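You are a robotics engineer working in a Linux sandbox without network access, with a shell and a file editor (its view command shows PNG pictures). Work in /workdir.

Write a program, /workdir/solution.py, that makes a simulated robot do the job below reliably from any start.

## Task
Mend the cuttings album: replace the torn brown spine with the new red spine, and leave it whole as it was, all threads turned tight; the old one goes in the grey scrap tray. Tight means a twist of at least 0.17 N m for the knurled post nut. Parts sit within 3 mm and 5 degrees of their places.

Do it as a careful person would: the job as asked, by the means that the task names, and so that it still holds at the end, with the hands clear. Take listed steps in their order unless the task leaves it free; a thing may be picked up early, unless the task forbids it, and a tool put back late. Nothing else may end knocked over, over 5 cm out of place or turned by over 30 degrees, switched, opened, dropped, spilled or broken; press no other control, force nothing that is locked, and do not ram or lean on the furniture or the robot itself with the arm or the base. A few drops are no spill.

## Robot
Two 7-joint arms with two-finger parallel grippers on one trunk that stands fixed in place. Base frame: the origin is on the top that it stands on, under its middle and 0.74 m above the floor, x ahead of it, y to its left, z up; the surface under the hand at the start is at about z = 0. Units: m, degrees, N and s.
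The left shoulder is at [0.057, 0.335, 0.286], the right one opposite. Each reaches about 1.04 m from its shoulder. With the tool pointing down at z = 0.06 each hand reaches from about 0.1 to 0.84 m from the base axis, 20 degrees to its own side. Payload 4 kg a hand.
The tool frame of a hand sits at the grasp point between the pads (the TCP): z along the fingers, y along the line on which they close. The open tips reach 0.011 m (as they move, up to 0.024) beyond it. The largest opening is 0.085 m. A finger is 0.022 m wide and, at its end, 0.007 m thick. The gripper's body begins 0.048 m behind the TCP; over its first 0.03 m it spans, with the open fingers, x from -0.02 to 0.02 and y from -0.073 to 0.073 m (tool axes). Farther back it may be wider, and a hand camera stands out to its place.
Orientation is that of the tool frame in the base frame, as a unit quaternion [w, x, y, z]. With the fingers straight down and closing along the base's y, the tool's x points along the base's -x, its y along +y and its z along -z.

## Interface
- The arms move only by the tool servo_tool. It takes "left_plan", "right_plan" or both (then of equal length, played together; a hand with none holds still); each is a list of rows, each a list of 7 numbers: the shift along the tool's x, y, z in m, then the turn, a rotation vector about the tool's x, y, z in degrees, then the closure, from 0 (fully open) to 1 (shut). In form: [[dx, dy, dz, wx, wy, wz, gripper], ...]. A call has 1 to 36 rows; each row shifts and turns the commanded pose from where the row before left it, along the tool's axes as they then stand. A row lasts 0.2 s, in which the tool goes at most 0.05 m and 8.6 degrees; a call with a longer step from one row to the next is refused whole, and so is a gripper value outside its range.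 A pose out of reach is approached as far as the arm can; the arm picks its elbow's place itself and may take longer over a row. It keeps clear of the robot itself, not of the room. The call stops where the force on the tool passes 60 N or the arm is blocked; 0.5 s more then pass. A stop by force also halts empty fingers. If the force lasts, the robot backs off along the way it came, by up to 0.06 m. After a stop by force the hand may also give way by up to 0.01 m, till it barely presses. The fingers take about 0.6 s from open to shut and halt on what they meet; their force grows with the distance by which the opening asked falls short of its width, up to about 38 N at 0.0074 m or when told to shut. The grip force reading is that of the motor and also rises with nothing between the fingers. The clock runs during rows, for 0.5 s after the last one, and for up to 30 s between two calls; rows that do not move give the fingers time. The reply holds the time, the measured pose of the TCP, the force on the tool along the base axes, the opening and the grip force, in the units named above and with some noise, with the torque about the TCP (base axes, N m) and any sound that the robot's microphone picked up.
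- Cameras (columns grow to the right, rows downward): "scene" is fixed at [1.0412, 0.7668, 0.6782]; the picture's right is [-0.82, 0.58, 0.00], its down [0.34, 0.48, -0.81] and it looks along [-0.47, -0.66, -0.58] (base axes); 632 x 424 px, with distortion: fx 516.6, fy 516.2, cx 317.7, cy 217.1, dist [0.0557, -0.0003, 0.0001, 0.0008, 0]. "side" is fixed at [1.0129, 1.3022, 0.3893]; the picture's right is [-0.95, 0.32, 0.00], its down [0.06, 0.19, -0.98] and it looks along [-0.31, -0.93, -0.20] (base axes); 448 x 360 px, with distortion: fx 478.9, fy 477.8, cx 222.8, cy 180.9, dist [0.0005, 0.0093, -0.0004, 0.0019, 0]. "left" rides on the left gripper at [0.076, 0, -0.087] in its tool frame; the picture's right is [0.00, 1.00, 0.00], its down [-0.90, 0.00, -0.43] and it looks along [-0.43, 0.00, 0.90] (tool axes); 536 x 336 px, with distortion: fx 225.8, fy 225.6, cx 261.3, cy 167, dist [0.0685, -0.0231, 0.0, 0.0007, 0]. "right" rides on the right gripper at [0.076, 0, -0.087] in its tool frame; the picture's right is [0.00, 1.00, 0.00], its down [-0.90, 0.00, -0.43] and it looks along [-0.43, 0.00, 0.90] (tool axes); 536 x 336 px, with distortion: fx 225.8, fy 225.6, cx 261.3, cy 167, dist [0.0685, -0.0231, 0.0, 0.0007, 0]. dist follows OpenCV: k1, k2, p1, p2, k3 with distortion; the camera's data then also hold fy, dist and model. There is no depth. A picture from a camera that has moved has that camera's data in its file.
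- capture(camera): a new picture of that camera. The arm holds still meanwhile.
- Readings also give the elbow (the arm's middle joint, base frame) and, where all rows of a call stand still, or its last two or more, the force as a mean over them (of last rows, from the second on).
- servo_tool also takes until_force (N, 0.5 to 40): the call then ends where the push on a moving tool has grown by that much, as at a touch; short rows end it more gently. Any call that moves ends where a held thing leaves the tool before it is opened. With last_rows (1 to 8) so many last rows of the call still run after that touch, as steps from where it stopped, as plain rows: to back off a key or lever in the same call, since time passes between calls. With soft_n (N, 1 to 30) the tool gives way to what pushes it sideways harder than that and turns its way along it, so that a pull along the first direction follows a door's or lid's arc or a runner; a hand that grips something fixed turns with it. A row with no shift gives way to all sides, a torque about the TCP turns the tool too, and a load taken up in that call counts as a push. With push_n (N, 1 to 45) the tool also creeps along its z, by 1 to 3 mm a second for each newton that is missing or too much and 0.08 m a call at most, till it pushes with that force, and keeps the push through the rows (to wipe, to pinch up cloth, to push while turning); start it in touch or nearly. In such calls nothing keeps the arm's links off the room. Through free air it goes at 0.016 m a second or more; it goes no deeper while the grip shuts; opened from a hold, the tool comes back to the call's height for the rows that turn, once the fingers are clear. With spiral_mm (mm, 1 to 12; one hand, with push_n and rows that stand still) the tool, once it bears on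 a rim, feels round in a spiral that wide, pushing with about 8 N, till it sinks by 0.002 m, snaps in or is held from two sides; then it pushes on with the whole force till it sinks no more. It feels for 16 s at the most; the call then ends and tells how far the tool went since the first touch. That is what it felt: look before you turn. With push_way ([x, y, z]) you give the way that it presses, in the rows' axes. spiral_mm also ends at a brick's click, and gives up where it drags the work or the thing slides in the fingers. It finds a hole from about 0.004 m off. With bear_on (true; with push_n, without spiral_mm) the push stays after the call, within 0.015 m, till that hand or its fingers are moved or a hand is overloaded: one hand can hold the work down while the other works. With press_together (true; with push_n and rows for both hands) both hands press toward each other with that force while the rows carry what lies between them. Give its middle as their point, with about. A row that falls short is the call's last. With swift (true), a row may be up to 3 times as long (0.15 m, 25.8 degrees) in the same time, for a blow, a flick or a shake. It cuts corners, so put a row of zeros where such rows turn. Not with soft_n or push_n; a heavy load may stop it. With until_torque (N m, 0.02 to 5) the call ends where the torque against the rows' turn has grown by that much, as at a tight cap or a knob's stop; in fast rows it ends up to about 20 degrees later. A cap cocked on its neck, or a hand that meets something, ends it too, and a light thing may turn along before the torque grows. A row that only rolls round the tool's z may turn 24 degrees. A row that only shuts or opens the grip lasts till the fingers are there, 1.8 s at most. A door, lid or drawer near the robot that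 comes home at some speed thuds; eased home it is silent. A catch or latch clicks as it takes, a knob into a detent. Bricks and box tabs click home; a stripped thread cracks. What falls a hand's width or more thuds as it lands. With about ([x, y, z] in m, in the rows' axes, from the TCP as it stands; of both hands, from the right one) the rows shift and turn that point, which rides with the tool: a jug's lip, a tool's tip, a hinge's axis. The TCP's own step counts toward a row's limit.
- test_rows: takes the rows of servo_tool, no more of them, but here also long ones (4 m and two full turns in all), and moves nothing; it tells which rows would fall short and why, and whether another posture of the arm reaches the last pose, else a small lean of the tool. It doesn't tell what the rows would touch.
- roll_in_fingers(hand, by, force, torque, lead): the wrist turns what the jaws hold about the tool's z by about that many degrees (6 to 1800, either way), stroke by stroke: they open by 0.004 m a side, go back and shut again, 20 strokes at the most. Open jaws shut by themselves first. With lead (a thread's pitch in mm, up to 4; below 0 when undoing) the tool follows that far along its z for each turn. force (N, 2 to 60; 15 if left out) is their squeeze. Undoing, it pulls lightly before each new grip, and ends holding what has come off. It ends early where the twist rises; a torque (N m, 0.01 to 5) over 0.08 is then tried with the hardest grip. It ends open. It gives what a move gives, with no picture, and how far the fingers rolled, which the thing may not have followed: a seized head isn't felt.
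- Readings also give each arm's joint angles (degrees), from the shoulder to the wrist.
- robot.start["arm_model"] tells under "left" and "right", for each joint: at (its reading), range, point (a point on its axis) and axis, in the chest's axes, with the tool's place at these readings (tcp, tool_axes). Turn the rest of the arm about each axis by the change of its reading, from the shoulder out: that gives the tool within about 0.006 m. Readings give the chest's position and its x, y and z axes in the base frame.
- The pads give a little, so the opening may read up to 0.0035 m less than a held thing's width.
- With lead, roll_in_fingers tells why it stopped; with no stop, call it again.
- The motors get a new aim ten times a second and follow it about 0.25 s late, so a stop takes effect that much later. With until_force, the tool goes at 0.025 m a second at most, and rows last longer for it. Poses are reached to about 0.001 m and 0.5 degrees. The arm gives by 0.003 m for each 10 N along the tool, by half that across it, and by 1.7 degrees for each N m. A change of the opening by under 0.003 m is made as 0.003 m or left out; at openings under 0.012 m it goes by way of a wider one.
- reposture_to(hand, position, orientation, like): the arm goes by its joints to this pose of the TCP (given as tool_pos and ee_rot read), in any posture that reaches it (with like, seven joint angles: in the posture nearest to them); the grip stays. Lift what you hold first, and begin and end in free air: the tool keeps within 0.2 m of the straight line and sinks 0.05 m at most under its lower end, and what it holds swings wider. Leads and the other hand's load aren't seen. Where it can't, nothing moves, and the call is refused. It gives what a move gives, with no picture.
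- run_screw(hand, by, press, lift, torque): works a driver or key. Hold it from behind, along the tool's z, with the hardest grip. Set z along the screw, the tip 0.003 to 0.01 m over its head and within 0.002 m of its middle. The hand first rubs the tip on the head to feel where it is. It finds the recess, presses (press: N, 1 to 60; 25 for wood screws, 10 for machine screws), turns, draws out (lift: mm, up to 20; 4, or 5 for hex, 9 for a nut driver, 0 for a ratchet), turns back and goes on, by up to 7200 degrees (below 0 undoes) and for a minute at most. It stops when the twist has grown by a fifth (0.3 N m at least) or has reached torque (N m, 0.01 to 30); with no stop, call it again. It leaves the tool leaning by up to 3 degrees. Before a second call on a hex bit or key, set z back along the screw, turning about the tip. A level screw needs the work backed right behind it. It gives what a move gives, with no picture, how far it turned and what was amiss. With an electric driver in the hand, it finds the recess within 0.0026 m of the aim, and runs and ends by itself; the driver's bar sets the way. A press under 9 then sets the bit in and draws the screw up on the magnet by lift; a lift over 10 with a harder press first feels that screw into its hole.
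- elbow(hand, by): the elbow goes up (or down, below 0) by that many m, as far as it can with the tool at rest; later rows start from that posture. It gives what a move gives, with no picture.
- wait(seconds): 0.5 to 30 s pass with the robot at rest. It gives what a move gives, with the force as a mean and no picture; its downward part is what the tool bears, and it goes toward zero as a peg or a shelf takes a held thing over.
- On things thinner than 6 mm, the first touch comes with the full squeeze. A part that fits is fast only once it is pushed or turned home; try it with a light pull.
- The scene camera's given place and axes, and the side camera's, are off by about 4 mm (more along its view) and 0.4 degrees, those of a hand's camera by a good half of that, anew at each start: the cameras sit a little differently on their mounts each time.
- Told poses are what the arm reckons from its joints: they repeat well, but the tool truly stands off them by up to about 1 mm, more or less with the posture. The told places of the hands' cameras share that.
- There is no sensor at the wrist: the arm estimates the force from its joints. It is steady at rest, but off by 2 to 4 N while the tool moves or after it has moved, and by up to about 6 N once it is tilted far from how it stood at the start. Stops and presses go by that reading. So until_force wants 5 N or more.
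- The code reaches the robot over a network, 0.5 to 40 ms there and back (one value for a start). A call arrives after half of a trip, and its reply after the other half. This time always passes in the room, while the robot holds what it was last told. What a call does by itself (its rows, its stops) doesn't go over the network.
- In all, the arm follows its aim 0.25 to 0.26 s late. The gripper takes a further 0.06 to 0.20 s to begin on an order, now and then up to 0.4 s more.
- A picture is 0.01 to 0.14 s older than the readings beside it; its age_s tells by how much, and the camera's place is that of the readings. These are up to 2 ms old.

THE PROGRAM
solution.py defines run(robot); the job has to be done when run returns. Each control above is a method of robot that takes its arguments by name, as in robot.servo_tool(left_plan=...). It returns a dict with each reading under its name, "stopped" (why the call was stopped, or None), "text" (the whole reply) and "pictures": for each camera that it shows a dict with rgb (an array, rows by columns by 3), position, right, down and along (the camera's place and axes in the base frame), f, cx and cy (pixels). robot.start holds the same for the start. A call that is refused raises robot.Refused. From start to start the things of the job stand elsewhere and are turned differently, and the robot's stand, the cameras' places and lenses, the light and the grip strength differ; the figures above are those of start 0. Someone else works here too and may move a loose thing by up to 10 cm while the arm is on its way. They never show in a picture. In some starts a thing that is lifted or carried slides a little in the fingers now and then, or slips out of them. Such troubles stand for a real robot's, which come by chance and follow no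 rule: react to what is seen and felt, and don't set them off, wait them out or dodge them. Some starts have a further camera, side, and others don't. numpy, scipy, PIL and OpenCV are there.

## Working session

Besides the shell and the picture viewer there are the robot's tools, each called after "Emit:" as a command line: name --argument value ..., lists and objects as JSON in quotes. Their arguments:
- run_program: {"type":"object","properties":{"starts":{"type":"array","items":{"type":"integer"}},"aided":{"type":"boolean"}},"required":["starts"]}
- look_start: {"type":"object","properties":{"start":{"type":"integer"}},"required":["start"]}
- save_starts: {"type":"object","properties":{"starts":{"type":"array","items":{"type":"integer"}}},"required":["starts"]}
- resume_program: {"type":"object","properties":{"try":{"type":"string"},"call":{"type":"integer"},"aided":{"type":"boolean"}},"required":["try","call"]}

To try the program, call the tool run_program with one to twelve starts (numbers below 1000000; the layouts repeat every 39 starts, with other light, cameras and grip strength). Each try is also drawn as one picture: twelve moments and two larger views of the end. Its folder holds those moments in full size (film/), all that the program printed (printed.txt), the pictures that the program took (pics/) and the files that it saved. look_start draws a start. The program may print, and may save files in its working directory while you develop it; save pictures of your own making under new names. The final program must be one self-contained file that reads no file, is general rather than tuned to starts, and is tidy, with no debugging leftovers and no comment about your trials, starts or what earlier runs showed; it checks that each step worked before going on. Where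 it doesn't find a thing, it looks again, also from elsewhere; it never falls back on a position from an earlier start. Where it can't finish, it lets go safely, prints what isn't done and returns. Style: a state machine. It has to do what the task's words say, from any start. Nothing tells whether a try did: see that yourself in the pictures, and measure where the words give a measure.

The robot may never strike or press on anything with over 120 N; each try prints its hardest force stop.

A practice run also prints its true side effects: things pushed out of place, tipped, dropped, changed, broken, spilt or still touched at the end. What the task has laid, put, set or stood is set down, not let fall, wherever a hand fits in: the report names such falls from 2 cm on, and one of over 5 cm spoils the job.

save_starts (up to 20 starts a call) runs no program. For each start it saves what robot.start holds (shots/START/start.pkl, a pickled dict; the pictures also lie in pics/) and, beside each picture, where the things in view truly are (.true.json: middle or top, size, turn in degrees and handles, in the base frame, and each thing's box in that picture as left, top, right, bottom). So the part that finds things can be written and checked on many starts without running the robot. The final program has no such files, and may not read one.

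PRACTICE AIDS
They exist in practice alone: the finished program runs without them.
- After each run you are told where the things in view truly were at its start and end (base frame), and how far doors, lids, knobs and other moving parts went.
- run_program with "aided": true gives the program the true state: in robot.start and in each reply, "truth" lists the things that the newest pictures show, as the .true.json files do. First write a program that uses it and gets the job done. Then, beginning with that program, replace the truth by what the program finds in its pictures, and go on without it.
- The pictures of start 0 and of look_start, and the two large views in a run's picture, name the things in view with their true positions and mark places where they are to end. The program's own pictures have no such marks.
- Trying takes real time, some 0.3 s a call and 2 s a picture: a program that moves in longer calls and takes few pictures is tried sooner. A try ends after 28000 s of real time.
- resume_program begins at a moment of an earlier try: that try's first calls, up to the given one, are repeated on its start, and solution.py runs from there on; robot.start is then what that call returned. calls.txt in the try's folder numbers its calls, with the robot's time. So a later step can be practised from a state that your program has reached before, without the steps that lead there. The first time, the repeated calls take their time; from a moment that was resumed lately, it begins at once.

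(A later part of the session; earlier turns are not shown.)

```bash
cd /workdir; cat src/a_geom.py src/b_arm.py src/c_view.py
```

```text
"""Mend the cuttings album: swap the torn brown spine for the new red one."""
import collections
import contextlib
import enum
import itertools
import typing

import cv2
import numpy as np
from scipy.spatial.transform import Rotation

X, Y, Z = np.eye(3)


# ---------------------------------------------------------------- geometry

def turn(vector):
    """Rotation matrix of a rotation vector in degrees."""
    return cv2.Rodrigues(np.radians(np.asarray(vector, float)))[0]


def turn_of(matrix):
    """Rotation vector, in degrees, of a rotation matrix."""
    return Rotation.from_matrix(matrix).as_rotvec(degrees=True)


def frame(position=(0, 0, 0), rotation=np.eye(3)):
    pose = np.eye(4)
    pose[:3, :3], pose[:3, 3] = rotation, position
    return pose


def shift(x=0.0, y=0.0, z=0.0):
    return frame((x, y, z))


def spin(axis, degrees):
    return frame(rotation=turn(axis * degrees))


def inverse(pose):
    return frame(-pose[:3, :3].T @ pose[:3, 3], pose[:3, :3].T)


def apply(pose, points):
    return np.asarray(points, float) @ pose[:3, :3].T + pose[:3, 3]


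def heading(pose):
    return np.degrees(np.arctan2(pose[1, 0], pose[0, 0]))


def tilt(pose):
    return np.degrees(np.arccos(np.clip(pose[2, 2], -1, 1)))


def slope(pose):
    """By how many degrees the pose's y axis points downwards."""
    return np.degrees(np.arcsin(np.clip(-pose[2, 1], -1, 1)))


def wrap(degrees):
    return (degrees + 180.0) % 360.0 - 180.0


def half_turn(pose, other):
    """The half turn, or none, that heads a pose most like another."""
    return 180 * round(wrap(heading(other) - heading(pose)) / 180)


def gap(a, b):
    """Distance in m and angle in degrees between two poses."""
    return np.linalg.norm(a[:3, 3] - b[:3, 3]), np.linalg.norm(turn_of(a[:3, :3].T @ b[:3, :3]))


def at_height(pose, z):
    return shift(z=z - pose[2, 3]) @ pose


def swivelled(pose, degrees):
    """The pose turned on the spot about the vertical."""
    return frame(pose[:3, 3], turn(degrees * Z) @ pose[:3, :3])


def unit(vector):
    return vector / np.linalg.norm(vector, axis=-1, keepdims=True)


class Trouble(Exception):
    """A step did not go as planned."""


# ---------------------------------------------------------------- arms

FULL_OPENING = 0.085
FINGERS_DOWN = frame(rotation=np.diag([-1.0, 1.0, -1.0]))
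WRIST = np.array([0, 0, -0.3095])
HAND = np.array([(0, 0, 0), (0.076, 0, -0.087), WRIST])  # the TCP, the camera and the wrist
STRAIGHT, LONGEST, SHORTEST = 0.76, 0.724, 0.27  # from shoulder to wrist: stretched out, and the workable range
HIGH = 0.33  # tool height that clears everything on the table
TIPPING = 0.23  # tool height at which a held spine can be swung end over end
IDLE = {"left": (0.36, 0.50, HIGH), "right": (0.30, -0.28, HIGH)}  # a wall stands close on the right


def tip_reach(opening):
    """How far the finger tips stand beyond the TCP at this opening."""
    return float(np.interp(opening, [0, .015, .025, .033, .044, .055, .07, .085],
                           [.0243, .0245, .0241, .0234, .0222, .0203, .0165, .0111]))


def plumb(tool):
    """The tool's pose with the fingers straight down."""
    return shift(*tool[:3, 3]) @ spin(Z, heading(tool) + 180) @ FINGERS_DOWN


def path_between(a, b, step, yaw=None):
    """Poses on the straight way from a to b, turning by yaw about the vertical, or the short way round."""
    yaw = wrap(heading(b) - heading(a)) if yaw is None else yaw
    bend = turn_of(a[:3, :3].T @ turn(-yaw * Z) @ b[:3, :3])
    way = b[:3, 3] - a[:3, 3]
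    count = int(max(np.linalg.norm(way) / step, (abs(yaw) + np.linalg.norm(bend)) / 7.5)) + 1
    return [frame(a[:3, 3] + way * t, turn(yaw * t * Z) @ a[:3, :3] @ turn(bend * t))
            for t in np.arange(1, count + 1) / count]


class Arm:
    """One arm with its camera, moved by absolute poses of its tool."""

    def __init__(self, cell, side):
        self.cell, self.side = cell, side
        start = cell.readings
        chest = frame(start["chest position"], np.array(start["chest axes"]).T)
        model = start["arm_model"][side]
        joints = apply(chest, model["point"])
        self.base_sense = np.sign(model["axis"][0][2])
        self.wrist_sense = np.sign(np.dot(model["axis"][6], model["tool_axes"][2]))
        self.shoulder = np.r_[joints[0, :2], joints[1, 2]]
        self.other_base = self.shoulder[:2] * [1, -1]
        self.other_hand = next(place for name, place in IDLE.items() if name != side)
        view = View(start["pictures"][side])
        self.lever, self.wood = (view.told[:3, 3] - self.pose[:3, 3]) @ view.told[:3, :3], view.wood
        self.mount, self.asked, self.load, self.dead_ends = np.eye(4), FULL_OPENING, None, []

    def reading(self, name):
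        return self.cell.readings[f"{self.side}_{name}"]

    @property
    def pose(self):
        w, x, y, z = self.reading("ee_rot")
        return frame(self.reading("tool_pos"), Rotation.from_quat([x, y, z, w]).as_matrix())

    @property
    def opening(self):
        return self.reading("grip_width")

    @property
    def holding(self):
        return self.load is not None and self.opening > max(self.load.hold.width - 0.006, self.load.hold.width / 2)

    @property
    def pressing(self):
        """Whether the tool bears on something; the force reads less truly the more the tool leans."""
        return self.reading("contact_force")[2] > 4.5 + tilt(self.pose @ FINGERS_DOWN) / 15

    def look(self):
        view = View(self.cell.picture(self.side), self.mount, self.wood)
        view.told[:3, 3] = self.pose[:3, 3] + view.told[:3, :3] @ self.lever
        return view.hide(self.pose, finger_hulls(self.opening))

    def azimuth(self, pose):
        x, y, _ = apply(pose, WRIST) - self.shoulder
        return np.degrees(np.arctan2(y, x))

    def twist(self, pose):
        """The angle of the last joint with the tool at this pose and the elbow up."""
        return wrap(self.azimuth(pose) - heading(pose))

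    def upright(self, position, twist):
        pose = shift(*position) @ FINGERS_DOWN
        return pose @ spin(Z, twist - self.twist(pose))

    def nearer(self, pose):
        """The pose, drawn in towards the shoulder as far as is needed to reach it."""
        way = apply(pose, WRIST) - self.shoulder
        return shift(*way[:2] * min(0.0, np.sqrt(LONGEST ** 2 - way[2] ** 2) / np.hypot(*way[:2]) - 1)) @ pose

    def strain(self, pose):
        """How awkward a pose is: nothing where it is easy, tens where it is out of reach."""
        hand, twist = apply(pose, HAND), abs(self.twist(pose))
        way = hand[2] - self.shoulder
        stretch, inward = np.linalg.norm(way), -pose[:2, 2] @ unit(way[:2])
        dip = np.arccos(min(1.0, stretch / STRAIGHT)) - np.arcsin(way[2] / stretch)  # of the forearm
        bend = np.degrees(np.arccos(np.r_[unit(way[:2]) * np.cos(dip), -np.sin(dip)] @ pose[:3, 2]))  # of the wrist
        excess = [40 * (stretch - 0.70), 2000 * (stretch - LONGEST), 40 * (0.32 - stretch), 2000 * (SHORTEST - stretch),
                  (twist - 120) / 20, twist - 155, bend + 25 * inward - 104, (20 - bend) / 3,
                  *200 * (0.19 - np.linalg.norm(np.minimum(hand, (np.inf, np.inf, HIGH)) - self.other_hand, axis=1)),
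                  *60 * (0.17 - np.linalg.norm(hand[:, :2] - self.other_base, axis=1)),
                  *60 * (0.12 - np.linalg.norm(hand[:, :2], axis=1)),
                  *(8 - 70 * np.abs(hand - dead_end).max() for dead_end in self.dead_ends)]
        return np.maximum(excess, 0).sum()

    def play(self, poses, **options):
        """Run through poses. Only a guarded move may end early; returns whether it did."""
        for first in range(0, len(poses), 33):
            leg, rows = [self.pose, *path_between(self.pose, poses[first], 0.045), *poses[first + 1:first + 33]], []
            for a, b in zip(leg, leg[1:]):
                change = inverse(a) @ b
                rows.append([*change[:3, 3], *turn_of(change[:3, :3]), 1 - self.asked / FULL_OPENING])
            plan = {f"{self.side}_plan": np.round(rows, 6).tolist()}
            stopped = self.cell.call("servo_tool", **plan, **options)["stopped"]
            if self.load and not self.holding:
                raise Trouble(f"the {self.load.name} slipped out of the fingers")
            if stopped and options:
                return True
            if stopped or np.any(np.greater(gap(self.pose, leg[-1]), (0.02, 10))):
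                self.dead_ends.append(apply(leg[-1], HAND))
                raise Trouble(f"the {self.side} arm did not get through: {stopped or 'it fell short'}")
        return False

    def move(self, goal, step=0.04, **options):
        return self.play(path_between(self.pose, goal, step), **options)

    def settle(self, goal):
        """Move to a pose and correct until the readings agree with it."""
        for _ in range(4):
            distance, angle = gap(self.pose, goal)
            if distance < 0.0003 and angle < 0.12:
                return
            self.move(goal, 0.02)
            if np.linalg.norm(self.reading("contact_force")) > 14:
                raise Trouble(f"the {self.side} hand has caught on something")
        if gap(self.pose, goal)[0] > 0.003:
            raise Trouble(f"the {self.side} arm does not reach")

    def feel(self, goal, force=6.0):
        """Move gently until something resists; returns how far above the goal the tool stands."""
        self.move(goal, 0.002, until_force=force)
        return self.pose[2, 3] - goal[2, 3]

    def steady(self):
        """Whether the tool stays where it is; after a touch the arm may give way for a moment."""
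        before = self.pose
        self.cell.call("wait", seconds=0.5)
        return gap(before, self.pose)[0] < 0.001

    @property
    def wound(self):
        """The present twist, counted on beyond half a turn."""
        joint = self.wrist_sense * self.reading("joint angles")[6]
        return joint + wrap(self.twist(self.pose) - joint)

    def raise_elbow(self):
        """Turning the tool swings the elbow out to the side; bring it back over the arm's line."""
        line = unit(apply(self.pose, WRIST) - self.shoulder)
        side, elbow = unit(np.cross(Z, line)), self.reading("elbow") - self.shoulder
        if abs(elbow @ side) > max(0.04, 0.3 * elbow @ np.cross(line, side)) and abs(self.wound) < 165:
            self.cell.call("elbow", hand=self.side, by=0.3)

    def swing(self, goal):
        """Move through free air, turning the way round that the wrist allows."""
        distance, angle = gap(self.pose, goal)
        if distance > 0.001 or angle > 0.5:
            yaw = wrap(self.azimuth(goal) - self.azimuth(self.pose)) + self.wound - self.twist(goal)
            poses = [self.nearer(pose) for pose in path_between(self.pose, goal, 0.035, yaw)]
            for leg in np.array_split(poses, int(abs(yaw) / 42) + 1):
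                self.play(leg)
                self.raise_elbow()

    def travel(self, goal, level=0.0):
        """Up, across and down; a steeply leaning tool goes across upright and higher."""
        steep = max(tilt(pose @ FINGERS_DOWN) for pose in (self.pose, goal)) > 38 and gap(self.pose, goal)[1] > 20
        level = max(level, self.pose[2, 3], goal[2, 3], steep * TIPPING)
        first, last = (self.nearer(at_height(pose, level)) for pose in (self.pose, goal))
        if level > self.pose[2, 3] + 0.002:
            self.move(first)
        if steep:
            self.swing(self.nearer(plumb(first)))
            self.cross(self.nearer(plumb(last)))
        self.cross(last)
        self.swing(goal)

    def cross(self, last):
        """Go across at one height, round the other arm's base and with most of the turn left to the end."""
        first = self.pose
        if abs(self.wound) > 150:
            first = swivelled(first, self.wound - np.clip(self.wound, -140, 140))
            self.swing(first)
        start, way = first[:2, 3], last[:2, 3] - first[:2, 3]
        if np.linalg.norm(way) > 0.15:
            via = start + np.clip((self.other_base - start) @ way / (way @ way), 0.3, 0.7) * way - self.other_base
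            detour = max(1.0, 0.19 / np.linalg.norm(via))
            turning = abs(wrap(heading(last) - heading(first)))
            if detour > 1 or turning > 30 or max(self.strain(first), self.strain(last)) > 1:
                via = shift(*self.other_base + via * detour - start) @ first
                self.swing(swivelled(via, self.azimuth(via) - self.azimuth(first)))
        self.swing(last)

    def grip(self, opening):
        if abs(opening - self.asked) > 0.001:
            self.asked = np.clip(opening, 0, FULL_OPENING)
            self.play([self.pose])

    def roll(self, degrees, **options):
        """Turn what is between the fingers; returns how far they rolled and why they stopped."""
        reply = self.cell.call("roll_in_fingers", hand=self.side, by=degrees, **options)
        self.asked = self.opening
        return reply["fingers rolled"], reply["stopped"] or ""

    def untangle(self):
        """An arm with a joint bent backwards or to its limit soon gets stuck; put it the usual way round."""
        shoulder, *_, forearm, wrist, _ = self.reading("joint angles")
        aside = wrap(self.base_sense * shoulder - self.azimuth(self.pose))
        if abs(aside) < 65 and abs(forearm) < 100 and 0 < wrist < 110:
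            return
        with contextlib.suppress(Trouble):
            self.move(at_height(self.pose, HIGH))
        goal = self.nearer(self.upright((*self.pose[:2, 3], HIGH), np.clip(self.wound, -120, 120)))
        joints = [self.base_sense * self.azimuth(goal), 20, 0, 90, 0, 70, self.wrist_sense * self.twist(goal)]
        self.cell.call("reposture_to", hand=self.side, position=goal[:3, 3].tolist(), like=np.round(joints).tolist(),
                       orientation=np.roll(Rotation.from_matrix(goal[:3, :3]).as_quat(), 1).tolist())

    def park(self):
        self.travel(self.upright(IDLE[self.side], np.clip(self.wound, -120, 120)))


class Cell:
    """The robot with its latest readings."""

    def __init__(self, robot):
        self.robot, self.readings = robot, dict(robot.start)
        self.arms = [Arm(self, side) for side in ("left", "right")]

    def call(self, name, **arguments):
        try:
            reply = getattr(self.robot, name)(**arguments)
        except self.robot.Refused as refusal:
            raise Trouble(f"{name} was refused: {refusal}") from refusal
        self.readings.update({key: reply[key] for key in reply if key.startswith(("left_", "right_", "clock"))})
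        return reply

    def picture(self, camera):
        return self.call("capture", camera=camera)["pictures"][camera]


# ---------------------------------------------------------------- pictures

def ramp(value, zero, one):
    return np.clip((value - zero) / (one - zero), 0, 1)


def tones(rgb):
    """Each pixel's warmth, yellowness and brightness, on logarithmic scales."""
    red, green, blue = np.moveaxis(np.log(cv2.GaussianBlur(rgb, (0, 0), 0.7) + 8), -1, 0)
    return np.array([red - green, green - blue, green])


def wood_tone(rgb):
    """The tones of the table's wood, in a picture that shows plenty of it."""
    warm, yellow, level = all_tones = tones(rgb)
    wood = (warm > 0.06) & (warm < 0.4) & (yellow > 0.1) & (yellow < 0.65) & (level > 4.3) & (rgb[..., 0] < 250)
    if wood.mean() < 0.03:
        return np.array([0.2, 0.33, 5.0])
    wood &= np.abs(warm - np.percentile(warm[wood], 70)) < 0.07  # paper in warm light is less warm than this
    wood &= level >= np.percentile(level[wood], 40)
    return np.median(all_tones[:, wood], 1) - [0.01, 0.02, 0]


def materials(rgb, wood):
    """How well each pixel fits each material, judged against the tones of the table's wood."""
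    warm, yellow, level = tones(rgb) - wood[:, None, None]
    colourless = ramp(warm, -0.03, -0.08) * ramp(warm, -0.34, -0.27)
    glare = ramp(rgb[..., 0], 244, 252)  # with red clipped, only the yellowness tells brass from paper
    maps = {
        "green": ramp(warm, -0.22, -0.32) * ramp(yellow, -0.2, -0.05),
        "pale": np.maximum(colourless * ramp(yellow, 0.2, 0.05) * ramp(level, -1.2, -0.8),
                           glare * ramp(yellow, -0.11, -0.17)),
        "grey": np.maximum(colourless * ramp(yellow, -0.1, -0.2) * ramp(level, 0.0, -0.3), ramp(level, -1.7, -2.1)),
        "brass": np.maximum(ramp(warm - 0.33 * yellow, -0.025, -0.07) * ramp(warm, -0.14, -0.08)
                            * ramp(yellow, -0.1, 0.0) * ramp(level, -1.7, -1.3),
                            glare * ramp(warm, -0.03, -0.08) * ramp(yellow, -0.1, -0.04)),
        "brown": ramp(warm - 0.2 * yellow, 0.04, 0.08) * ramp(warm - yellow, 0.35, 0.2) * ramp(level, -1.9, -1.5),
        "red": ramp(warm - yellow, 0.3, 0.5) * ramp(warm, 0.1, 0.25),
    }
    maps["cover"] = np.maximum(maps["green"], ramp(level, -0.6, -0.9) * ramp(warm, 0.0, -0.08))
    maps["torn"] = np.maximum(maps["brown"], 0.5 * maps["pale"])
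    return {name: value.astype(np.float32) for name, value in maps.items()}


def finger_hulls(opening):
    """Corner points of the two fingers, their links and the palm, in the tool frame."""
    half, tip = opening / 2, tip_reach(opening)
    pad = [(half, tip), (half + 0.008, tip), (half, tip - 0.04), (half + 0.012, tip - 0.04)]
    link = [(half, tip - 0.038), (half + 0.013, tip - 0.034), (half + 0.036, tip - 0.05), (0.07, -0.065),
            (min(half, 0.024), -0.065)]
    palm = list(itertools.product((0, 0.03), (-0.056, -0.065)))
    return [[(x, side * y, z) for y, z in outline for x in (-width, width)]
            for outline, width in ((pad, 0.0115), (link, 0.015), (palm, 0.02)) for side in (1, -1)]


class View:
    """One picture with its camera; mount corrects the camera's told place, and wood its colour cast."""

    def __init__(self, picture, mount=np.eye(4), wood=None):
        self.rgb = np.asarray(picture["rgb"], np.float32)
        axes = np.c_[picture["right"], picture["down"], picture["along"]]
        self.told, self.mount = frame(picture["position"], turn(turn_of(axes))), mount
        self.focal = np.array([picture["f"], picture.get("fy", picture["f"])])
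        self.centre = np.array([picture["cx"], picture["cy"]]) - 0.5
        self.dist = np.asarray(picture.get("dist", np.zeros(5)), float)
        self.size = np.array(self.rgb.shape[1::-1])
        self.hidden = np.zeros(self.rgb.shape[:2], np.uint8)
        self.wood = wood_tone(self.rgb) if wood is None else wood
        self.materials = materials(self.rgb, self.wood)

    @property
    def pose(self):
        return self.told @ self.mount

    def hide(self, pose, hulls):
        for hull in hulls:
            outline = cv2.convexHull(self.project(apply(pose, hull)).round().astype(np.int32))
            cv2.fillConvexPoly(self.hidden, outline, 1)
            cv2.polylines(self.hidden, [outline], True, 1, 5)
        return self

    def project(self, points):
        """Pixels of base-frame points; those behind the camera land far outside."""
        local = apply(inverse(self.pose), points)
        depth = np.maximum(local[..., 2], 1e-3)
        x, y = local[..., 0] / depth, local[..., 1] / depth
        r2 = np.minimum(x * x + y * y, 2.5)
        k1, k2, p1, p2, k3 = self.dist
        scale = 1 + r2 * (k1 + r2 * (k2 + r2 * k3))
        bent = np.stack([x * scale + 2 * p1 * x * y + p2 * (r2 + 2 * x * x),
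                         y * scale + 2 * p2 * x * y + p1 * (r2 + 2 * y * y)], -1)
        return np.where(local[..., 2:] > 0.005, bent * self.focal + self.centre, -1e4)

    def shows(self, pixels, border=2):
        inside = np.all((pixels >= border) & (pixels <= self.size - 1 - border), -1)
        column, row = np.moveaxis(np.clip(pixels, 0, self.size - 1).round().astype(int), -1, 0)
        return inside & (self.hidden[row, column] == 0)

    def sample(self, pixels, material=None):
        """Colours, or the fit to a material, at a two-dimensional array of pixels."""
        grid = np.clip(pixels, -10, 2000).astype(np.float32)
        return cv2.remap(self.materials[material] if material else self.rgb, grid[..., 0], grid[..., 1],
                         cv2.INTER_LINEAR, borderMode=cv2.BORDER_REPLICATE)
```

```bash
cd /workdir; cat src/d_shape.py src/e_fit.py
```

```text
# ---------------------------------------------------------------- shapes

POST_X, POST_TOP, COVER_TOP = 0.075, 0.060, 0.032


class Hold(typing.NamedTuple):
    """What the fingers take of a part that lies one way up.

    top is the middle of its top, with z upwards; height is how high the whole part then stands.
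    """

    top: np.ndarray
    width: float
    depth: float
    height: float

    def span(self, roll):
        """The opening at which fingers meet the part if they stand so many degrees out of square to it."""
        angle = np.radians(abs(roll))
        return self.width * np.cos(angle) + min(self.height, self.width * np.tan(angle) + 0.0045) * np.sin(angle)

    def grasp(self, flip=0, lean=0, along=0.0, roll=0.0):
        """The tool's pose in the part's frame, the finger tips' lowest corner just short of the full depth."""
        span, depth = self.span(roll), self.depth - 0.001 - np.abs(np.sin(np.radians([lean, roll]))) @ [0.011, 0.006]
        half = np.copysign(0.5, roll)
        return (self.top @ shift(y=half * self.width) @ spin(X, roll) @ shift(0, -half * span, -depth) @ spin(Z, flip)
                @ shift(along) @ spin(Y, lean) @ shift(z=tip_reach(span)) @ FINGERS_DOWN)

    def roll(self, grasp):
        """How many degrees out of square the fingers stand at a grasp."""
        return abs(slope(inverse(self.top) @ grasp))


class Shape:
    """Points on the edges of a thing, and the boxes that it fills, in its own frame.

    x runs along the spine and y towards the album's fore-edge. The origin of a part is on its top face
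    between the holes; that of the album and the tray is on the table. blur is how many pixels an edge may be off.
    """

    def __init__(self, material, length, width, middle=0.0, thickness=0.0, height=None, blur=1):
        self.material, self.length, self.width, self.middle = material, length, width, middle
        self.thickness, self.height, self.blur = thickness, height or thickness, blur
        self.centre = np.array([0, middle, -self.height / 2])
        self.holds = [Hold(shift(y=middle), width, thickness, self.height)]
        self.points, self.tangents, self.outward = (np.zeros((0, 3)) for _ in range(3))
        self.faces, self.inside, self.kinds, self.boxes = np.zeros((0, 2, 3)), np.zeros(0, "U8"), np.zeros(0, "U8"), []

    def add(self, points, tangents, outward, faces=(0, 0), material=None, kind="side"):
        """Edge points. With two faces an edge counts on the outline only, without them wherever it shows."""
        def each(value):
            return np.broadcast_to(value, np.shape(points))
        self.points = np.r_[self.points, points]
        self.tangents = np.r_[self.tangents, each(tangents)]
        self.outward = np.r_[self.outward, each(outward)]
        self.faces = np.r_[self.faces, np.stack([each(face) for face in faces], 1)]
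        self.inside = np.r_[self.inside, [material or self.material] * len(points)]
        self.kinds = np.r_[self.kinds, [kind] * len(points)]
        return self

    def line(self, a, b, outward, spacing=0.003, **options):
        a, b = np.array(a, float), np.array(b, float)
        count = int(np.ceil(np.linalg.norm(b - a) / spacing))
        return self.add(a + np.outer((np.arange(count) + 0.5) / count, b - a), unit(b - a), outward, **options)

    def prism(self, section, length):
        """The outline of a (y, z) section, given counter-clockwise, drawn out along x."""
        section = np.c_[np.zeros(len(section)), section]
        for before, corner, after in zip(np.roll(section, 1, 0), section, np.roll(section, -1, 0)):
            first, second = unit(np.cross(corner - before, X)), unit(np.cross(after - corner, X))
            if np.cross(first, second)[0] > 0:
                self.line(corner - X * length / 2, corner + X * length / 2, first + second, faces=(first, second))
            for end in (X, -X):
                self.line(corner + end * length / 2, after + end * length / 2, second + end, 0.002,
                          faces=(second, end), kind="across")
        return self

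    def slab(self, length, y, z):
        self.boxes.append(((-length / 2, y[0], z[0]), (length / 2, y[1], z[1])))
        return self.prism([(y[0], z[0]), (y[1], z[0]), (y[1], z[1]), (y[0], z[1])], length)

    def ring(self, centre, radius, count, face=None):
        """The rim of a face, or without one the rim of a hole."""
        angles = np.linspace(0, 2 * np.pi, count, endpoint=False)
        radial = np.c_[np.cos(angles), np.sin(angles), np.zeros(count)]
        points, tangents = centre + radius * radial, np.cross(Z, radial)
        if face is None:
            return self.add(points, tangents, -radial, kind="hole")
        return self.add(points, tangents, radial + face, faces=(radial, face))

    def post_holes(self):
        for x, z in itertools.product((POST_X, -POST_X), (0, -self.thickness)):
            self.ring(np.array([x, 0, z]), 0.0036, 20)
        return self

    def patch(self, x, y, z, material):
        for end, sign in zip((0, 1), (-1, 1)):
            self.line((x[0], y[end], z), (x[1], y[end], z), sign * Y, 0.002, material=material)
            self.line((x[end], y[0], z), (x[end], y[1], z), sign * X, 0.002, material=material, kind="across")
        return self


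def flat_part(material, length, width, thickness):
    shape = Shape(material, length, width, 0, thickness).slab(length, (-width / 2, width / 2), (-thickness, 0))
    shape.holds += [Hold(shift(0, side * width / 2, -thickness / 2) @ spin(X, -90 * side), thickness, width / 2, width)
                    for side in (1, -1)]  # on an edge
    return shape.post_holes()


def spine_part(material):
    shape = Shape(material, 0.24, 0.044, -0.002, 0.008, 0.034).post_holes()
    shape.prism([(-0.024, -0.034), (-0.020, -0.034), (-0.020, -0.008), (0.020, -0.008), (0.020, 0), (-0.024, 0)], 0.24)
    shape.boxes = [((-0.12, -0.024, -0.008), (0.12, 0.020, 0)), ((-0.12, -0.024, -0.034), (0.12, -0.020, 0))]
    shape.holds += [Hold(shift(0, -0.022, -0.034) @ spin(X, 180), 0.004, 0.024, 0.034),  # on its back
                    Hold(shift(0, 0.020, -0.004) @ spin(X, -90), 0.008, 0.024, 0.044),  # on its wall
                    Hold(shift(0, -0.024, -0.017) @ spin(X, 90), 0.034, 0.012, 0.044)]  # with its wall on top
    if material == "red":
        for x, side in itertools.product((0.053, -0.053), (1, -1)):
            shape.line((x + side * 0.0013, -0.021, 0), (x + side * 0.0013, 0.017, 0), -side * X, 0.002, kind="across")
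    return shape


def album_block():
    """Two boards with the leaves between them, and the label."""
    shape = Shape("cover", 0.24, 0.13, 0.086).patch((-0.0503, 0.0503), (0.0607, 0.1112), COVER_TOP, "pale")
    for board in ((0.001, 0.003), (0.029, 0.0312)):
        shape.slab(0.2397, (-0.019, 0.1508), board)
    shape.boxes.append(((-0.118, -0.019, 0), (0.118, 0.149, 0.03)))
    return shape


def scrap_tray():
    """It shows as a block, but only its four walls are in the way."""
    shape = Shape("grey", 0.29, 0.095, blur=3).slab(0.287, (-0.046, 0.046), (0.003, 0.03))
    shape.boxes = [((-0.1435, y, 0), (0.1435, y + 0.0035, 0.03)) for y in (-0.046, 0.0425)]
    shape.boxes += [((x, -0.046, 0), (x + 0.0035, 0.046, 0.03)) for x in (-0.1435, 0.14)]
    return shape


ALBUM, TRAY = album_block(), scrap_tray()
NUT = Shape("brass", 0.025, 0.025, 0, 0.01).ring(-0.0013 * Z, 0.0121, 48, Z).ring(-0.0092 * Z, 0.0121, 48, -Z)
NUT.ring(0, 0.0034, 20).boxes.append(((-0.011, -0.011, -0.01), (0.011, 0.011, 0)))
BAR = flat_part("brass", 0.21, 0.018, 0.008)
STRIP = flat_part("pale", 0.22, 0.026, 0.006)
BROWN_SPINE, RED_SPINE = spine_part("torn"), spine_part("red")


# ---------------------------------------------------------------- measuring

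def behind(points, eye, shape, pose):
    """Which points the boxes of a shape hide from the eye."""
    start, ends = apply(inverse(pose), eye), apply(inverse(pose), points)
    hidden = np.zeros(len(points), bool)
    for low, high in shape.boxes:
        cuts = (np.array([low, high])[:, None] + [[[2e-4]], [[-2e-4]]] - start) / (ends - start + 1e-12)
        enter, leave = cuts.min(0).max(1), cuts.max(0).min(1)
        hidden |= (enter < leave) & (enter < 1) & (leave > 0)
    return hidden


class Trace:
    """The edges of a shape that a view should show, and how strongly it shows one beside each."""

    def __init__(self, view, shape, pose, reach, others=()):
        eye, rotation = view.pose[:3, 3], pose[:3, :3]
        points = apply(pose, shape.points)
        facing = np.einsum("nfk,nk->nf", shape.faces @ rotation.T, eye - points)
        keep = (facing.prod(1) <= 0) & view.shows(view.project(points), 4)
        for other, where in [(shape, pose), *others]:
            keep[keep] = ~behind(points[keep], eye, other, where)
        self.points, self.kinds = points[keep], shape.kinds[keep]
        self.pixels = view.project(self.points)
        slopes = np.stack([view.project(self.points + 1e-4 * axis) - self.pixels for axis in np.eye(3)], -1) / 1e-4
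        along, out = (np.einsum("nik,nk->ni", slopes, way[keep] @ rotation.T)
                      for way in (shape.tangents, shape.outward))
        self.normals = unit(along[:, ::-1] * [1, -1] + 1e-9)
        self.normals *= np.where((self.normals * out).sum(1) < 0, -1, 1)[:, None]
        self.gradient = np.einsum("ni,nik->nk", self.normals, slopes)
        self.offsets = np.arange(-2 * reach, 2 * reach + 1) / 2
        self.strength = self.profile(view, shape.inside[keep]) if keep.any() else np.zeros((0, len(self.offsets)))

    def profile(self, view, inside):
        steps = np.arange(2 * self.offsets[0] - 4, 2 * self.offsets[-1] + 5) / 2
        grid = self.pixels[:, None] + steps[:, None] * self.normals[:, None]
        aside = (self.normals[:, ::-1] * [1, -1])[:, None]
        colour = sum(view.sample(grid + side * aside) for side in (-1, 0, 1)) / 3
        inner, outer = colour[:, 2:-6], colour[:, 6:-2]
        self.contrast = np.linalg.norm(outer - inner, axis=-1)
        fit = np.zeros(grid.shape[:2])
        for material in set(inside):
            fit[inside == material] = view.sample(grid[inside == material], material)
        relative = self.contrast / (0.5 * np.linalg.norm(outer + inner, axis=-1) + 60)
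        gate = (0.1 + 0.9 * fit[:, :-8]) * (1 - 0.5 * fit[:, 8:]) * view.shows(grid[:, 4:-4])
        return np.tanh(relative / 0.2) * gate

    def nearest(self):
        """Offset in pixels and strength of the likeliest edge beside each point."""
        left, middle, right = self.contrast[:, :-2], self.contrast[:, 1:-1], self.contrast[:, 2:]
        score = self.strength[:, 1:-1] * (middle >= left) * (middle > right)
        best = np.argmax(score * np.exp(-(self.offsets[1:-1] / self.offsets[-1]) ** 2), 1)
        left, middle, right, score = (value[np.arange(len(best)), best] for value in (left, middle, right, score))
        fraction = 0.25 * (right - left) / np.maximum(2 * middle - left - right, 1e-6)
        return self.offsets[best + 1] + np.clip(fraction, -0.25, 0.25), score


def support(views, shape, pose, others=()):
    """The share of the shape's edges that the views bear out; sides, cross edges and holes count alike."""
    traces = [Trace(view, shape, pose, shape.blur, others) for view in views]
    found = np.concatenate([ramp(trace.strength[:, 1:-1].max(1), 0.1, 0.4) for trace in traces])
    kinds = np.concatenate([trace.kinds for trace in traces])
    groups = [found[kinds == kind] for kind in set(shape.kinds)]
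    weights = [min(1.0, len(group) / 15) for group in groups]
    return sum(weight * group.mean() for weight, group in zip(weights, groups) if weight) / max(sum(weights), 1.5)


def nudge(change):
    return frame(change[:3], turn(np.degrees(change[3:6])))


def in_radians(spread):
    return np.r_[spread[:3], np.radians(spread[3:])]


def fit_edges(views, shape, guess, spread, reaches, others=(), mount_spread=None):
    """The pose near a guess at which the shape's edges lie on those in the views.

    spread is the doubt about the guess: m along, then degrees about, the shape's axes.
    With mount_spread the views' common camera mount is corrected too.
    """
    doubt = np.r_[in_radians(spread), in_radians(mount_spread or [0] * 6)]
    state, pose, mount = np.zeros(12), guess, views[0].mount
    for reach in reaches:
        rows, misses, weights = [], [], []
        for view in views:
            trace = Trace(view, shape, pose, reach, others)
            if len(trace.points):
                blocks = []
                for body, sign in ((pose, 1), (view.pose, -1)):
                    push = sign * trace.gradient @ body[:3, :3]
                    blocks += [push, np.cross(apply(inverse(body), trace.points), push)]
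                miss, weight = trace.nearest()
                rows.append(np.hstack(blocks) * doubt)
                misses.append(miss)
                weights.append(weight)
        if not rows:
            break
        rows, misses, weights = np.vstack(rows), np.concatenate(misses), np.concatenate(weights)
        step = np.zeros(12)
        for scale in np.geomspace(reach, max(0.5, reach / 6), 6):
            weight = weights / (1 + ((misses - rows @ step) / scale) ** 2) ** 2 / max(1.0, scale) ** 2 / 2
            step = np.linalg.solve((rows.T * weight) @ rows + np.eye(12), (rows.T * weight) @ misses - state)
        state += step
        pose = guess @ nudge(state[:6] * doubt[:6])
        if mount_spread:
            for view in views:
                view.mount = mount @ nudge(state[6:] * doubt[6:])
    return pose


def measure(views, shape, guess, spread, slide=0.0, others=(), reach=12):
    """Fit a shape near a guess, trying places up to slide along its length; returns the pose and its score."""
    pose = fit_edges(views, shape, guess, spread, [reach, reach * 2 // 3, 4], others)
    if slide:
        places = [pose @ shift(x) for x in sorted(np.arange(-slide, slide + 1e-6, 0.001), key=abs)]
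        pose = max(places, key=lambda place: support(views, shape, place, others))
    pose = fit_edges(views, shape, pose, spread, [4, 3, 2, 2], others)
    return pose, support(views, shape, pose, others)


def patches(views, shape, material, height, middle, radius, count, quorum=1):
    """Level poses, best first, at which the shape's footprint stands out in its colour.

    A place counts in full only if quorum views show it.
    """
    cell = np.clip(max(shape.width / 14, radius / 150), 0.001, 0.005)
    half = int((radius + shape.length / 2) / cell) + 8
    steps = np.arange(-half, half + 1) * cell
    ground = np.stack([*np.meshgrid(middle[0] + steps, middle[1] + steps), np.full((len(steps),) * 2, height)], -1)
    evidence = np.zeros((len(steps), len(steps), 2), np.float32)
    for view in views:
        pixels = view.project(ground)
        shown = view.shows(pixels)
        evidence += np.dstack([shown * view.sample(pixels, material), shown])
    evidence /= np.maximum(evidence[..., 1:], (quorum, 1))
    inner = (np.array([shape.length, shape.width]) / cell).astype(int) | 1
    outer = inner + 2 * max(3, int(min(0.4 * shape.width, 0.03) / cell))
    beyond = np.hypot(*np.meshgrid(steps, steps)) > radius
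    found = []
    for yaw in np.arange(0, 180, 3.0) if shape.length > shape.width else [0.0]:
        turned = cv2.warpAffine(evidence, cv2.getRotationMatrix2D((half, half), yaw, 1), evidence.shape[:2])
        within, whole = (cv2.boxFilter(turned, -1, tuple(size.tolist()), normalize=False) for size in (inner, outer))
        around = whole - within
        score = (within[..., 0] / np.maximum(within[..., 1], 0.8 * inner.prod())
                 - 0.7 * around[..., 0] / np.maximum(around[..., 1], 0.3 * (outer.prod() - inner.prod())))
        score[beyond] = -1
        for _ in range(count):
            row, column = np.unravel_index(score.argmax(), score.shape)
            pose = shift(*middle[:2], height) @ spin(Z, yaw) @ shift(steps[column], steps[row])
            found.append((score[row, column], pose))
            cv2.rectangle(score, (column, row) - inner // 2, (column, row) + inner // 2, -1, -1)
    best = []
    for score, pose in sorted(found, key=lambda entry: -entry[0]):
        if score > 0.15 / quorum and len(best) < count and all(
                np.any(np.abs(apply(inverse(other), pose[:3, 3])[:2]) > np.array([shape.length, shape.width]) * 0.6)
                for other in best):
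            best.append(pose)
    return best
```

```bash
cd /workdir; cat src/f_things.py
```

```text
# ---------------------------------------------------------------- things

GOOD_FIT = 0.6
WORK_RADIUS = 0.62
FLOORS = (0.0, COVER_TOP, 0.040, 0.046, POST_TOP)  # the table, the cover, the spine, the strip and the posts
CROSS = ((0, 0), (1, 0), (-1, 0), (0, 1), (0, -1))
ON_A_STAND, ON_ITS_EDGES = shift(0, 0.002, 0.041) @ spin(X, 8), shift(0, 0.011, 0.018) @ spin(X, -33)
SPINE_RESTS = [ON_A_STAND, ON_ITS_EDGES, shift(y=-0.002) @ spin(X, 180),
               shift(0, -0.017, 0.024) @ spin(X, 90), shift(0, 0.017, 0.020) @ spin(X, -90)]


class Thing:
    """Something on the table. Its pose rides with its carrier: the album, an arm, or nothing.

    rests are the ways in which it may lie, seen from the middle of its footprint;
    seat and park are its place on the posts and its place while the album is apart;
    seized is how it sat in the fingers when they last closed on it.
    """

    def __init__(self, name, shape, rests=None, colour=None, top=None, seat=None, park=None):
        self.name, self.shape, self.seat, self.park = name, shape, seat, park
        self.rests = rests or [shift(z=hold.height) @ inverse(hold.top) for hold in shape.holds]
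        self.colour, self.top = colour or shape.material, top or shape.height
        self.carrier, self.local, self.seized = None, np.eye(4), None
        self.where, self.hold = "unknown", shape.holds[0]

    @property
    def pose(self):
        return self.carrier.pose @ self.local if self.carrier else self.local

    @property
    def footprint(self):
        """The level pose on the table under the thing's middle."""
        return shift(*self.pose[:2, 3]) @ spin(Z, heading(self.pose)) @ shift(y=self.shape.middle)

    @property
    def overturned(self):
        return self.hold is not self.shape.holds[0]

    @property
    def standing(self):
        return self.where == "loose" and abs(self.pose[2, 0]) > 0.9

    @property
    def skew(self):
        """By how many degrees a flat part was rolled against the fingers when they closed on it."""
        return slope(self.seized) if self.shape in (BAR, STRIP) else 0.0

    def grasp(self, flip=0, lean=0, along=0.0, skew=0):
        """The fingers may stand up to skew degrees out of square to a sloping part; to a steep spine they have to."""
        fall = 0.0 if self.overturned else slope(self.pose)
        if self.rests is SPINE_RESTS:
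            return self.hold.grasp(flip, lean, along, np.interp(fall, [15, 35, 42, 54], [0, 20, 20, 34]))
        return self.hold.grasp(flip, lean, along, np.clip(fall, -skew, skew))

    def put(self, pose, carrier=None, where=None):
        self.carrier, self.local = carrier, inverse(carrier.pose) @ pose if carrier else pose
        self.where = where or self.where
        if self.where != "hand":
            upright, holds = pose[2, 2] > (0.47 if pose[2, 1] < 0 else 0.7), self.shape.holds
            self.hold = holds[0] if upright else max(holds, key=lambda hold: (pose @ hold.top)[2, 2])

    def spread(self, along, across, up, lean, yaw):
        """The doubt about a pose, without the ways in which this thing cannot vary."""
        if self.shape is NUT:
            return [along, across, min(up, 0.003), min(lean, 3), min(lean, 3), 0]
        if self.seat is None:
            return [along, across, 0.0005, 0, 0, yaw]
        return [along, across, up, lean, min(lean, 4), yaw]


class Eyes:
    """Keeps track of where the things are."""

    def __init__(self, cell):
        self.cell, self.arm, self.work_area = cell, None, None
        # Parts that lie on the cover shift the middle of what shows of it.
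        rests = [shift(y=y - ALBUM.middle) for y in (0, 0.014, -0.014, 0.028, -0.028, 0.042)]
        self.album = Thing("album", ALBUM, rests, "green", COVER_TOP)
        self.tray = Thing("scrap tray", TRAY, [shift()], top=0.02)
        self.nuts = [Thing("post nut", NUT, seat=shift(side * POST_X, 0, 0.064), park=shift(side * 0.085, 0.096, 0.042))
                     for side in (1, -1)]
        self.bar = Thing("clamp bar", BAR, seat=shift(z=0.054), park=shift(0, 0.131, 0.040))
        self.strip = Thing("packing strip", STRIP, seat=shift(z=0.046), park=shift(0, 0.062, 0.038))
        # A spine is parked the wrong way round, its flange on the tops of the posts and its wall on the cover.
        perch = shift(0.02, 0, POST_TOP) @ spin(Z, 180) @ spin(X, 4) @ shift(0, -0.007, 0.008)
        self.old, self.new = (Thing(f"{colour} spine", shape, SPINE_RESTS, colour, 0.028, shift(z=0.040), perch)
                              for colour, shape in (("brown", BROWN_SPINE), ("red", RED_SPINE)))
        self.parts = [*self.nuts, self.bar, self.strip, self.old, self.new]
        for part in self.parts[:-1]:
            part.carrier, part.local, part.where = self.album, part.seat, "seat"

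    def use(self, arm):
        """Let one arm work, with the other out of its way."""
        if arm is not self.arm:
            next(other for other in self.cell.arms if other is not arm).park()
            self.arm = arm

    def others(self, thing):
        return [other for other in (self.album, self.tray, *self.parts)
                if other is not thing and other.where not in ("unknown", "lost")]

    def fit(self, thing, views, guess, spread, slide=0.0, reach=12):
        others = [(other.shape, guess @ other.local if other.carrier is thing else other.pose)
                  for other in self.others(thing)]
        slide *= thing.shape is not NUT
        return measure(views, thing.shape, guess, thing.spread(*spread), slide, others, reach)

    def possible(self, thing, pose):
        """A part can lie neither where its twin does nor inside the album or the table."""
        points, (low, high) = apply(inverse(self.album.pose) @ pose, thing.shape.points), np.array(ALBUM.boxes[-1])
        buried = np.all((points > low + (0.006, 0.006, -0.01)) & (points < high - (0.006, 0.006, 0.002)), 1)
        apart = all(gap(pose, other.pose)[0] > 0.015 for other in self.others(thing) if other.shape is thing.shape)
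        return thing.seat is None or apart and buried.mean() < 0.1 and points[:, 2].min() > -0.009

    def best_fit(self, thing, views, guesses, *doubt, least=GOOD_FIT, enough=0.9):
        """Fit from one guess after another until one scores enough; returns the best pose, or None."""
        best = None
        for guess in guesses:
            pose, score = self.fit(thing, views, guess, *doubt)
            if score > least and self.possible(thing, pose):
                best, least = pose, score + 0.02
                if score > enough:
                    break
        return best

    def over_album(self, pose):
        x, y, _ = apply(inverse(self.album.pose), pose[:3, 3])
        return abs(x) < 0.125 and -0.03 < y < 0.155

    def note(self, thing, pose):
        """Record a thing's measured pose, if there is one, and what lying there means."""
        if pose is None:
            return False
        if thing.seat is None:
            thing.put(at_height(pose, 0), None, "loose")
            return True
        pose = shift(z=max(0.0, -0.001 - apply(pose, thing.shape.points)[:, 2].min())) @ pose  # not into the table
        seat = self.album.pose @ thing.seat
        x, y, z = apply(inverse(seat), pose[:3, 3])
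        aside, above, askew = (0.004, 0.01, 180) if thing.shape is NUT else (0.006, 0.004, 4)
        square = abs(wrap(heading(pose) + half_turn(pose, seat) - heading(seat))) < askew
        if np.hypot(x, y) < aside and -0.005 < z < above and square and tilt(pose) < 25:
            thing.put(seat, self.album, "tight" if thing.where == "tight" else "seat")
        elif self.over_album(pose) and pose[2, 3] > COVER_TOP:
            thing.put(pose, self.album, "park" if gap(self.album.pose @ thing.park, pose)[0] < 0.006 else "loose")
        else:
            ends = apply(pose, thing.shape.centre + np.outer([0.5, -0.5], X * thing.shape.length))
            inside = np.all(np.abs(apply(inverse(self.tray.pose), ends)) < (0.148, 0.038, 0.033))
            thing.put(pose, None, "tray" if inside else "loose")
        return True

    def track(self, thing, views):
        """Measure a lying thing where it is thought to be; returns whether it is there."""
        doubt = (0.003, 0.003, 0.001, 2, 1.5) if thing.where in ("loose", "tray") else (0.003, 0.003, 0.0005, 0, 1.5)
        guesses = [thing.pose @ shift(0.005 * x, 0.005 * y) for x, y in CROSS]
        slide = 0.008 * (thing.seat is not None)
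        return self.note(thing, self.best_fit(thing, views, guesses, doubt, slide, 9, enough=0.8))

    def track_held(self, part, view):
        """Measure how a part sits in the fingers, where it may have slid or tipped; returns whether it shows."""
        if part.shape is NUT:  # too little of it shows to tell its height, so trust the grasp
            guesses = [part.carrier.pose @ part.seized @ shift(z=-slid) for slid in (0, 0.003, 0.006)]
            doubt = (0.001, 0.001, 0.001, 0, 0)
        else:
            moves = [shift(), shift(z=-0.005), shift(z=0.005), *(spin(Y, pitch) for pitch in (3, -3, 7, -7, 14, -14))]
            if part is self.new and tilt(part.pose) < 10:
                moves.insert(1, shift(y=2 * part.shape.middle) @ spin(Z, 180))
            guesses = [part.pose @ move for move in moves]
            doubt = (0.004, 0.001, 0.003, 6 if part.shape.height > 0.02 else 3, 0.7)
        pose = self.best_fit(part, [view], guesses, doubt, 0.012, 9, least=0.5)
        if pose is not None:
            part.put(pose, part.carrier)
        return pose is not None

    def guesses(self, thing, views, place):
        """Poses near a place at which to try the thing: on the posts, on the table, or wholly or half on something."""
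        near = thing.seat is not None and gap(place, self.album.footprint)[0] < 0.25
        if thing is self.album:
            yield thing.pose
        elif near and thing.where != "unknown":
            seat = self.album.pose @ thing.seat
            yield from (seat, at_height(seat, POST_TOP + thing.shape.thickness), self.album.pose @ thing.park)
        floors = [(0.0, [0])] + [(height, [0]) for height in (COVER_TOP, 0.046, POST_TOP) if near]
        if thing.seat is not None and thing.shape is not NUT:
            floors += [(COVER_TOP, [0])] * (not near) + [(COVER_TOP / 2, [9, -9])]
        for floor, pitches in floors:
            for spot in patches(views, thing.shape, thing.colour, floor + thing.top, place[:2, 3], 0.16, 2):
                turns = [0, 180] if thing.rests is SPINE_RESTS else [half_turn(spot, place)]
                if thing.shape is NUT:
                    turns = [heading(place) - heading(spot)]
                if floor <= COVER_TOP or self.over_album(spot):
                    for yaw, pitch, rest in itertools.product(turns, pitches, thing.rests):
                        yield at_height(spot, floor) @ spin(Z, yaw) @ spin(Y, pitch) @ rest

    def identify(self, thing, views, place):
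        """Find a thing in close views of a place, however it lies; returns whether it is there."""
        pose = self.best_fit(thing, views, self.guesses(thing, views, place), (0.01, 0.008, 0.008, 12, 4), 0.024)
        if pose is not None and thing.shape in (BAR, STRIP) and tilt(pose) < 25:
            # Their roll and height hardly show, so lying flat on something is preferred.
            tops = [top for top in np.add(FLOORS, thing.shape.thickness) if abs(top - pose[2, 3]) < 0.005]
            guesses = [shift(*pose[:2, 3], top) @ spin(Z, heading(pose)) for top in tops] + [pose]
            pose = self.best_fit(thing, views, guesses, (0.003, 0.003, 0.0005, 0, 1), 0.008, 6, least=0.5, enough=1)
        return self.note(thing, pose)

    def look_over(self, place, heights=(0.20, 0.14)):
        """Pictures of a place from the arm that reaches it best, across it and then along it."""
        def viewpoint(arm, height, yaws, drawn_back=(0,)):
            back = height * unit(np.subtract(IDLE[arm.side][:2], place[:2, 3]))
            poses = [(share, shift(*share * back) @ at_height(place, height) @ spin(Z, yaw) @ FINGERS_DOWN @ shift(x))
                     for share in drawn_back for yaw in yaws for x in (0.01, -0.03)]
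            return min(poses, key=lambda entry: 4 * entry[0] + arm.strain(arm.nearer(entry[1])))[1]

        self.use(min(self.cell.arms,
                     key=lambda arm: arm.strain(viewpoint(arm, 0.06, (0, 180))) + (arm is not self.arm)))
        views = []
        for height, yaws in zip(heights, ((90, -90), (0, 180))):
            self.arm.travel(self.arm.nearer(viewpoint(self.arm, height, yaws, (0, 0.25, 0.5, 0.75))))
            views.append(self.arm.look())
        return views

    def examine(self, thing, place):
        """Take a close look at a place; returns whether the thing is there."""
        return self.identify(thing, self.look_over(place), place)

    def overview(self):
        """Pictures from the fixed camera and from both hands as they stand."""
        return [View(self.cell.picture("scene")), *(arm.look() for arm in self.cell.arms)]

    def sightings(self, thing, views, middle, radius):
        """Places round a point that show the thing's colour and size and are safe to go to, likeliest first."""
        stands = [np.zeros(2), *(arm.shoulder[:2] for arm in self.cell.arms)]
        spots = patches(views, thing.shape, thing.colour, thing.top, middle, radius, 6, quorum=2)
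        return [at_height(spot, 0) @ spin(Z, half_turn(spot, thing.pose)) for spot in spots
                if 0.1 < np.linalg.norm(spot[:2, 3] - stands, axis=1).min() < 0.8]

    def sight(self, thing, views, middle, radius):
        """Place a thing roughly, at its likeliest sighting."""
        spots = self.sightings(thing, views, middle, radius)
        if not spots:
            raise Trouble(f"the {thing.name} is nowhere to be seen")
        thing.put(spots[0] @ thing.rests[0])

    def find(self, thing):
        """Look for a thing where it was last seen, then all over the work area from higher up."""
        place = thing.footprint
        for _ in range(3):
            if not self.examine(thing, place):
                break
            if gap(place, thing.footprint)[0] < 0.05:
                return
            place = thing.footprint
        views = self.look_over(place, (HIGH, HIGH))
        self.arm.park()
        spots = self.sightings(thing, views + self.overview(), self.work_area, WORK_RADIUS)
        for spot in sorted(spots, key=lambda spot: gap(spot, place)[0]):
            if self.identify(thing, self.look_over(spot, (HIGH, HIGH)), spot) and self.examine(thing, thing.footprint):
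                return
        thing.where = "lost"
        raise Trouble(f"the {thing.name} is nowhere to be seen")

    def follow(self, thing, view):
        """Keep up with the album or the tray without moving a full hand; returns whether it was measured closely."""
        if self.track(thing, [view]) or self.identify(thing, [view], thing.footprint):
            return True
        self.sight(thing, self.overview(), thing.footprint[:2, 3], 0.15)
        return False

    def confirm(self, part):
        """Look at a part that was laid down; only seeing it elsewhere counts against the touch."""
        views, where = [self.arm.look()], part.where
        if part.carrier:
            self.track(self.album, views)
        if not self.track(part, views) or part.where != where:
            self.examine(part, part.footprint)
        if part.where != where:
            raise Trouble(f"the {part.name} is not where it was laid")

    def calibrate(self, arm):
        """Measure the album, and with it how this arm's camera sits, from four sides."""
        self.use(arm)
        middle = self.album.footprint[:2, 3]
        views, sense = [], np.copysign(1, arm.wound)
        for twist, height in ((115, 0.18), (40, 0.125), (-35, 0.17), (-110, 0.12)):
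            arm.travel(arm.nearer(arm.upright((*middle, height), twist * sense)))
            views.append(arm.look())
        fits = [(0.0, None, None)]
        for spot in patches(views, ALBUM, "green", COVER_TOP, middle, 0.16, 1):
            for yaw in (0, 180):
                self.album.put(at_height(spot, 0) @ spin(Z, yaw) @ self.album.rests[0])
                others = [(other.shape, other.pose) for other in self.others(self.album)]
                for view in views:
                    view.mount = np.eye(4)
                self.album.put(fit_edges(views, ALBUM, self.album.pose, [0.01, 0.01, 0, 0, 0, 3],
                                         [12, 12, 8, 4, 3, 2, 2], others, [0.003, 0.003, 0.004, 0.3, 0.3, 0.3]))
                worst = min(support([view], ALBUM, self.album.pose, others) for view in views)
                bar = self.fit(self.bar, views, self.bar.pose, (0.002, 0.002, 0.001, 0, 0.5), reach=6)[1]
                fits.append((min(worst, bar + 0.25), self.album.pose, views[0].mount))
        score, pose, mount = max(fits, key=lambda fit: fit[0])
        if score:
            self.album.put(pose, where="loose")
        if score < GOOD_FIT:
            raise Trouble("the album does not show clearly")
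        arm.mount = mount
```

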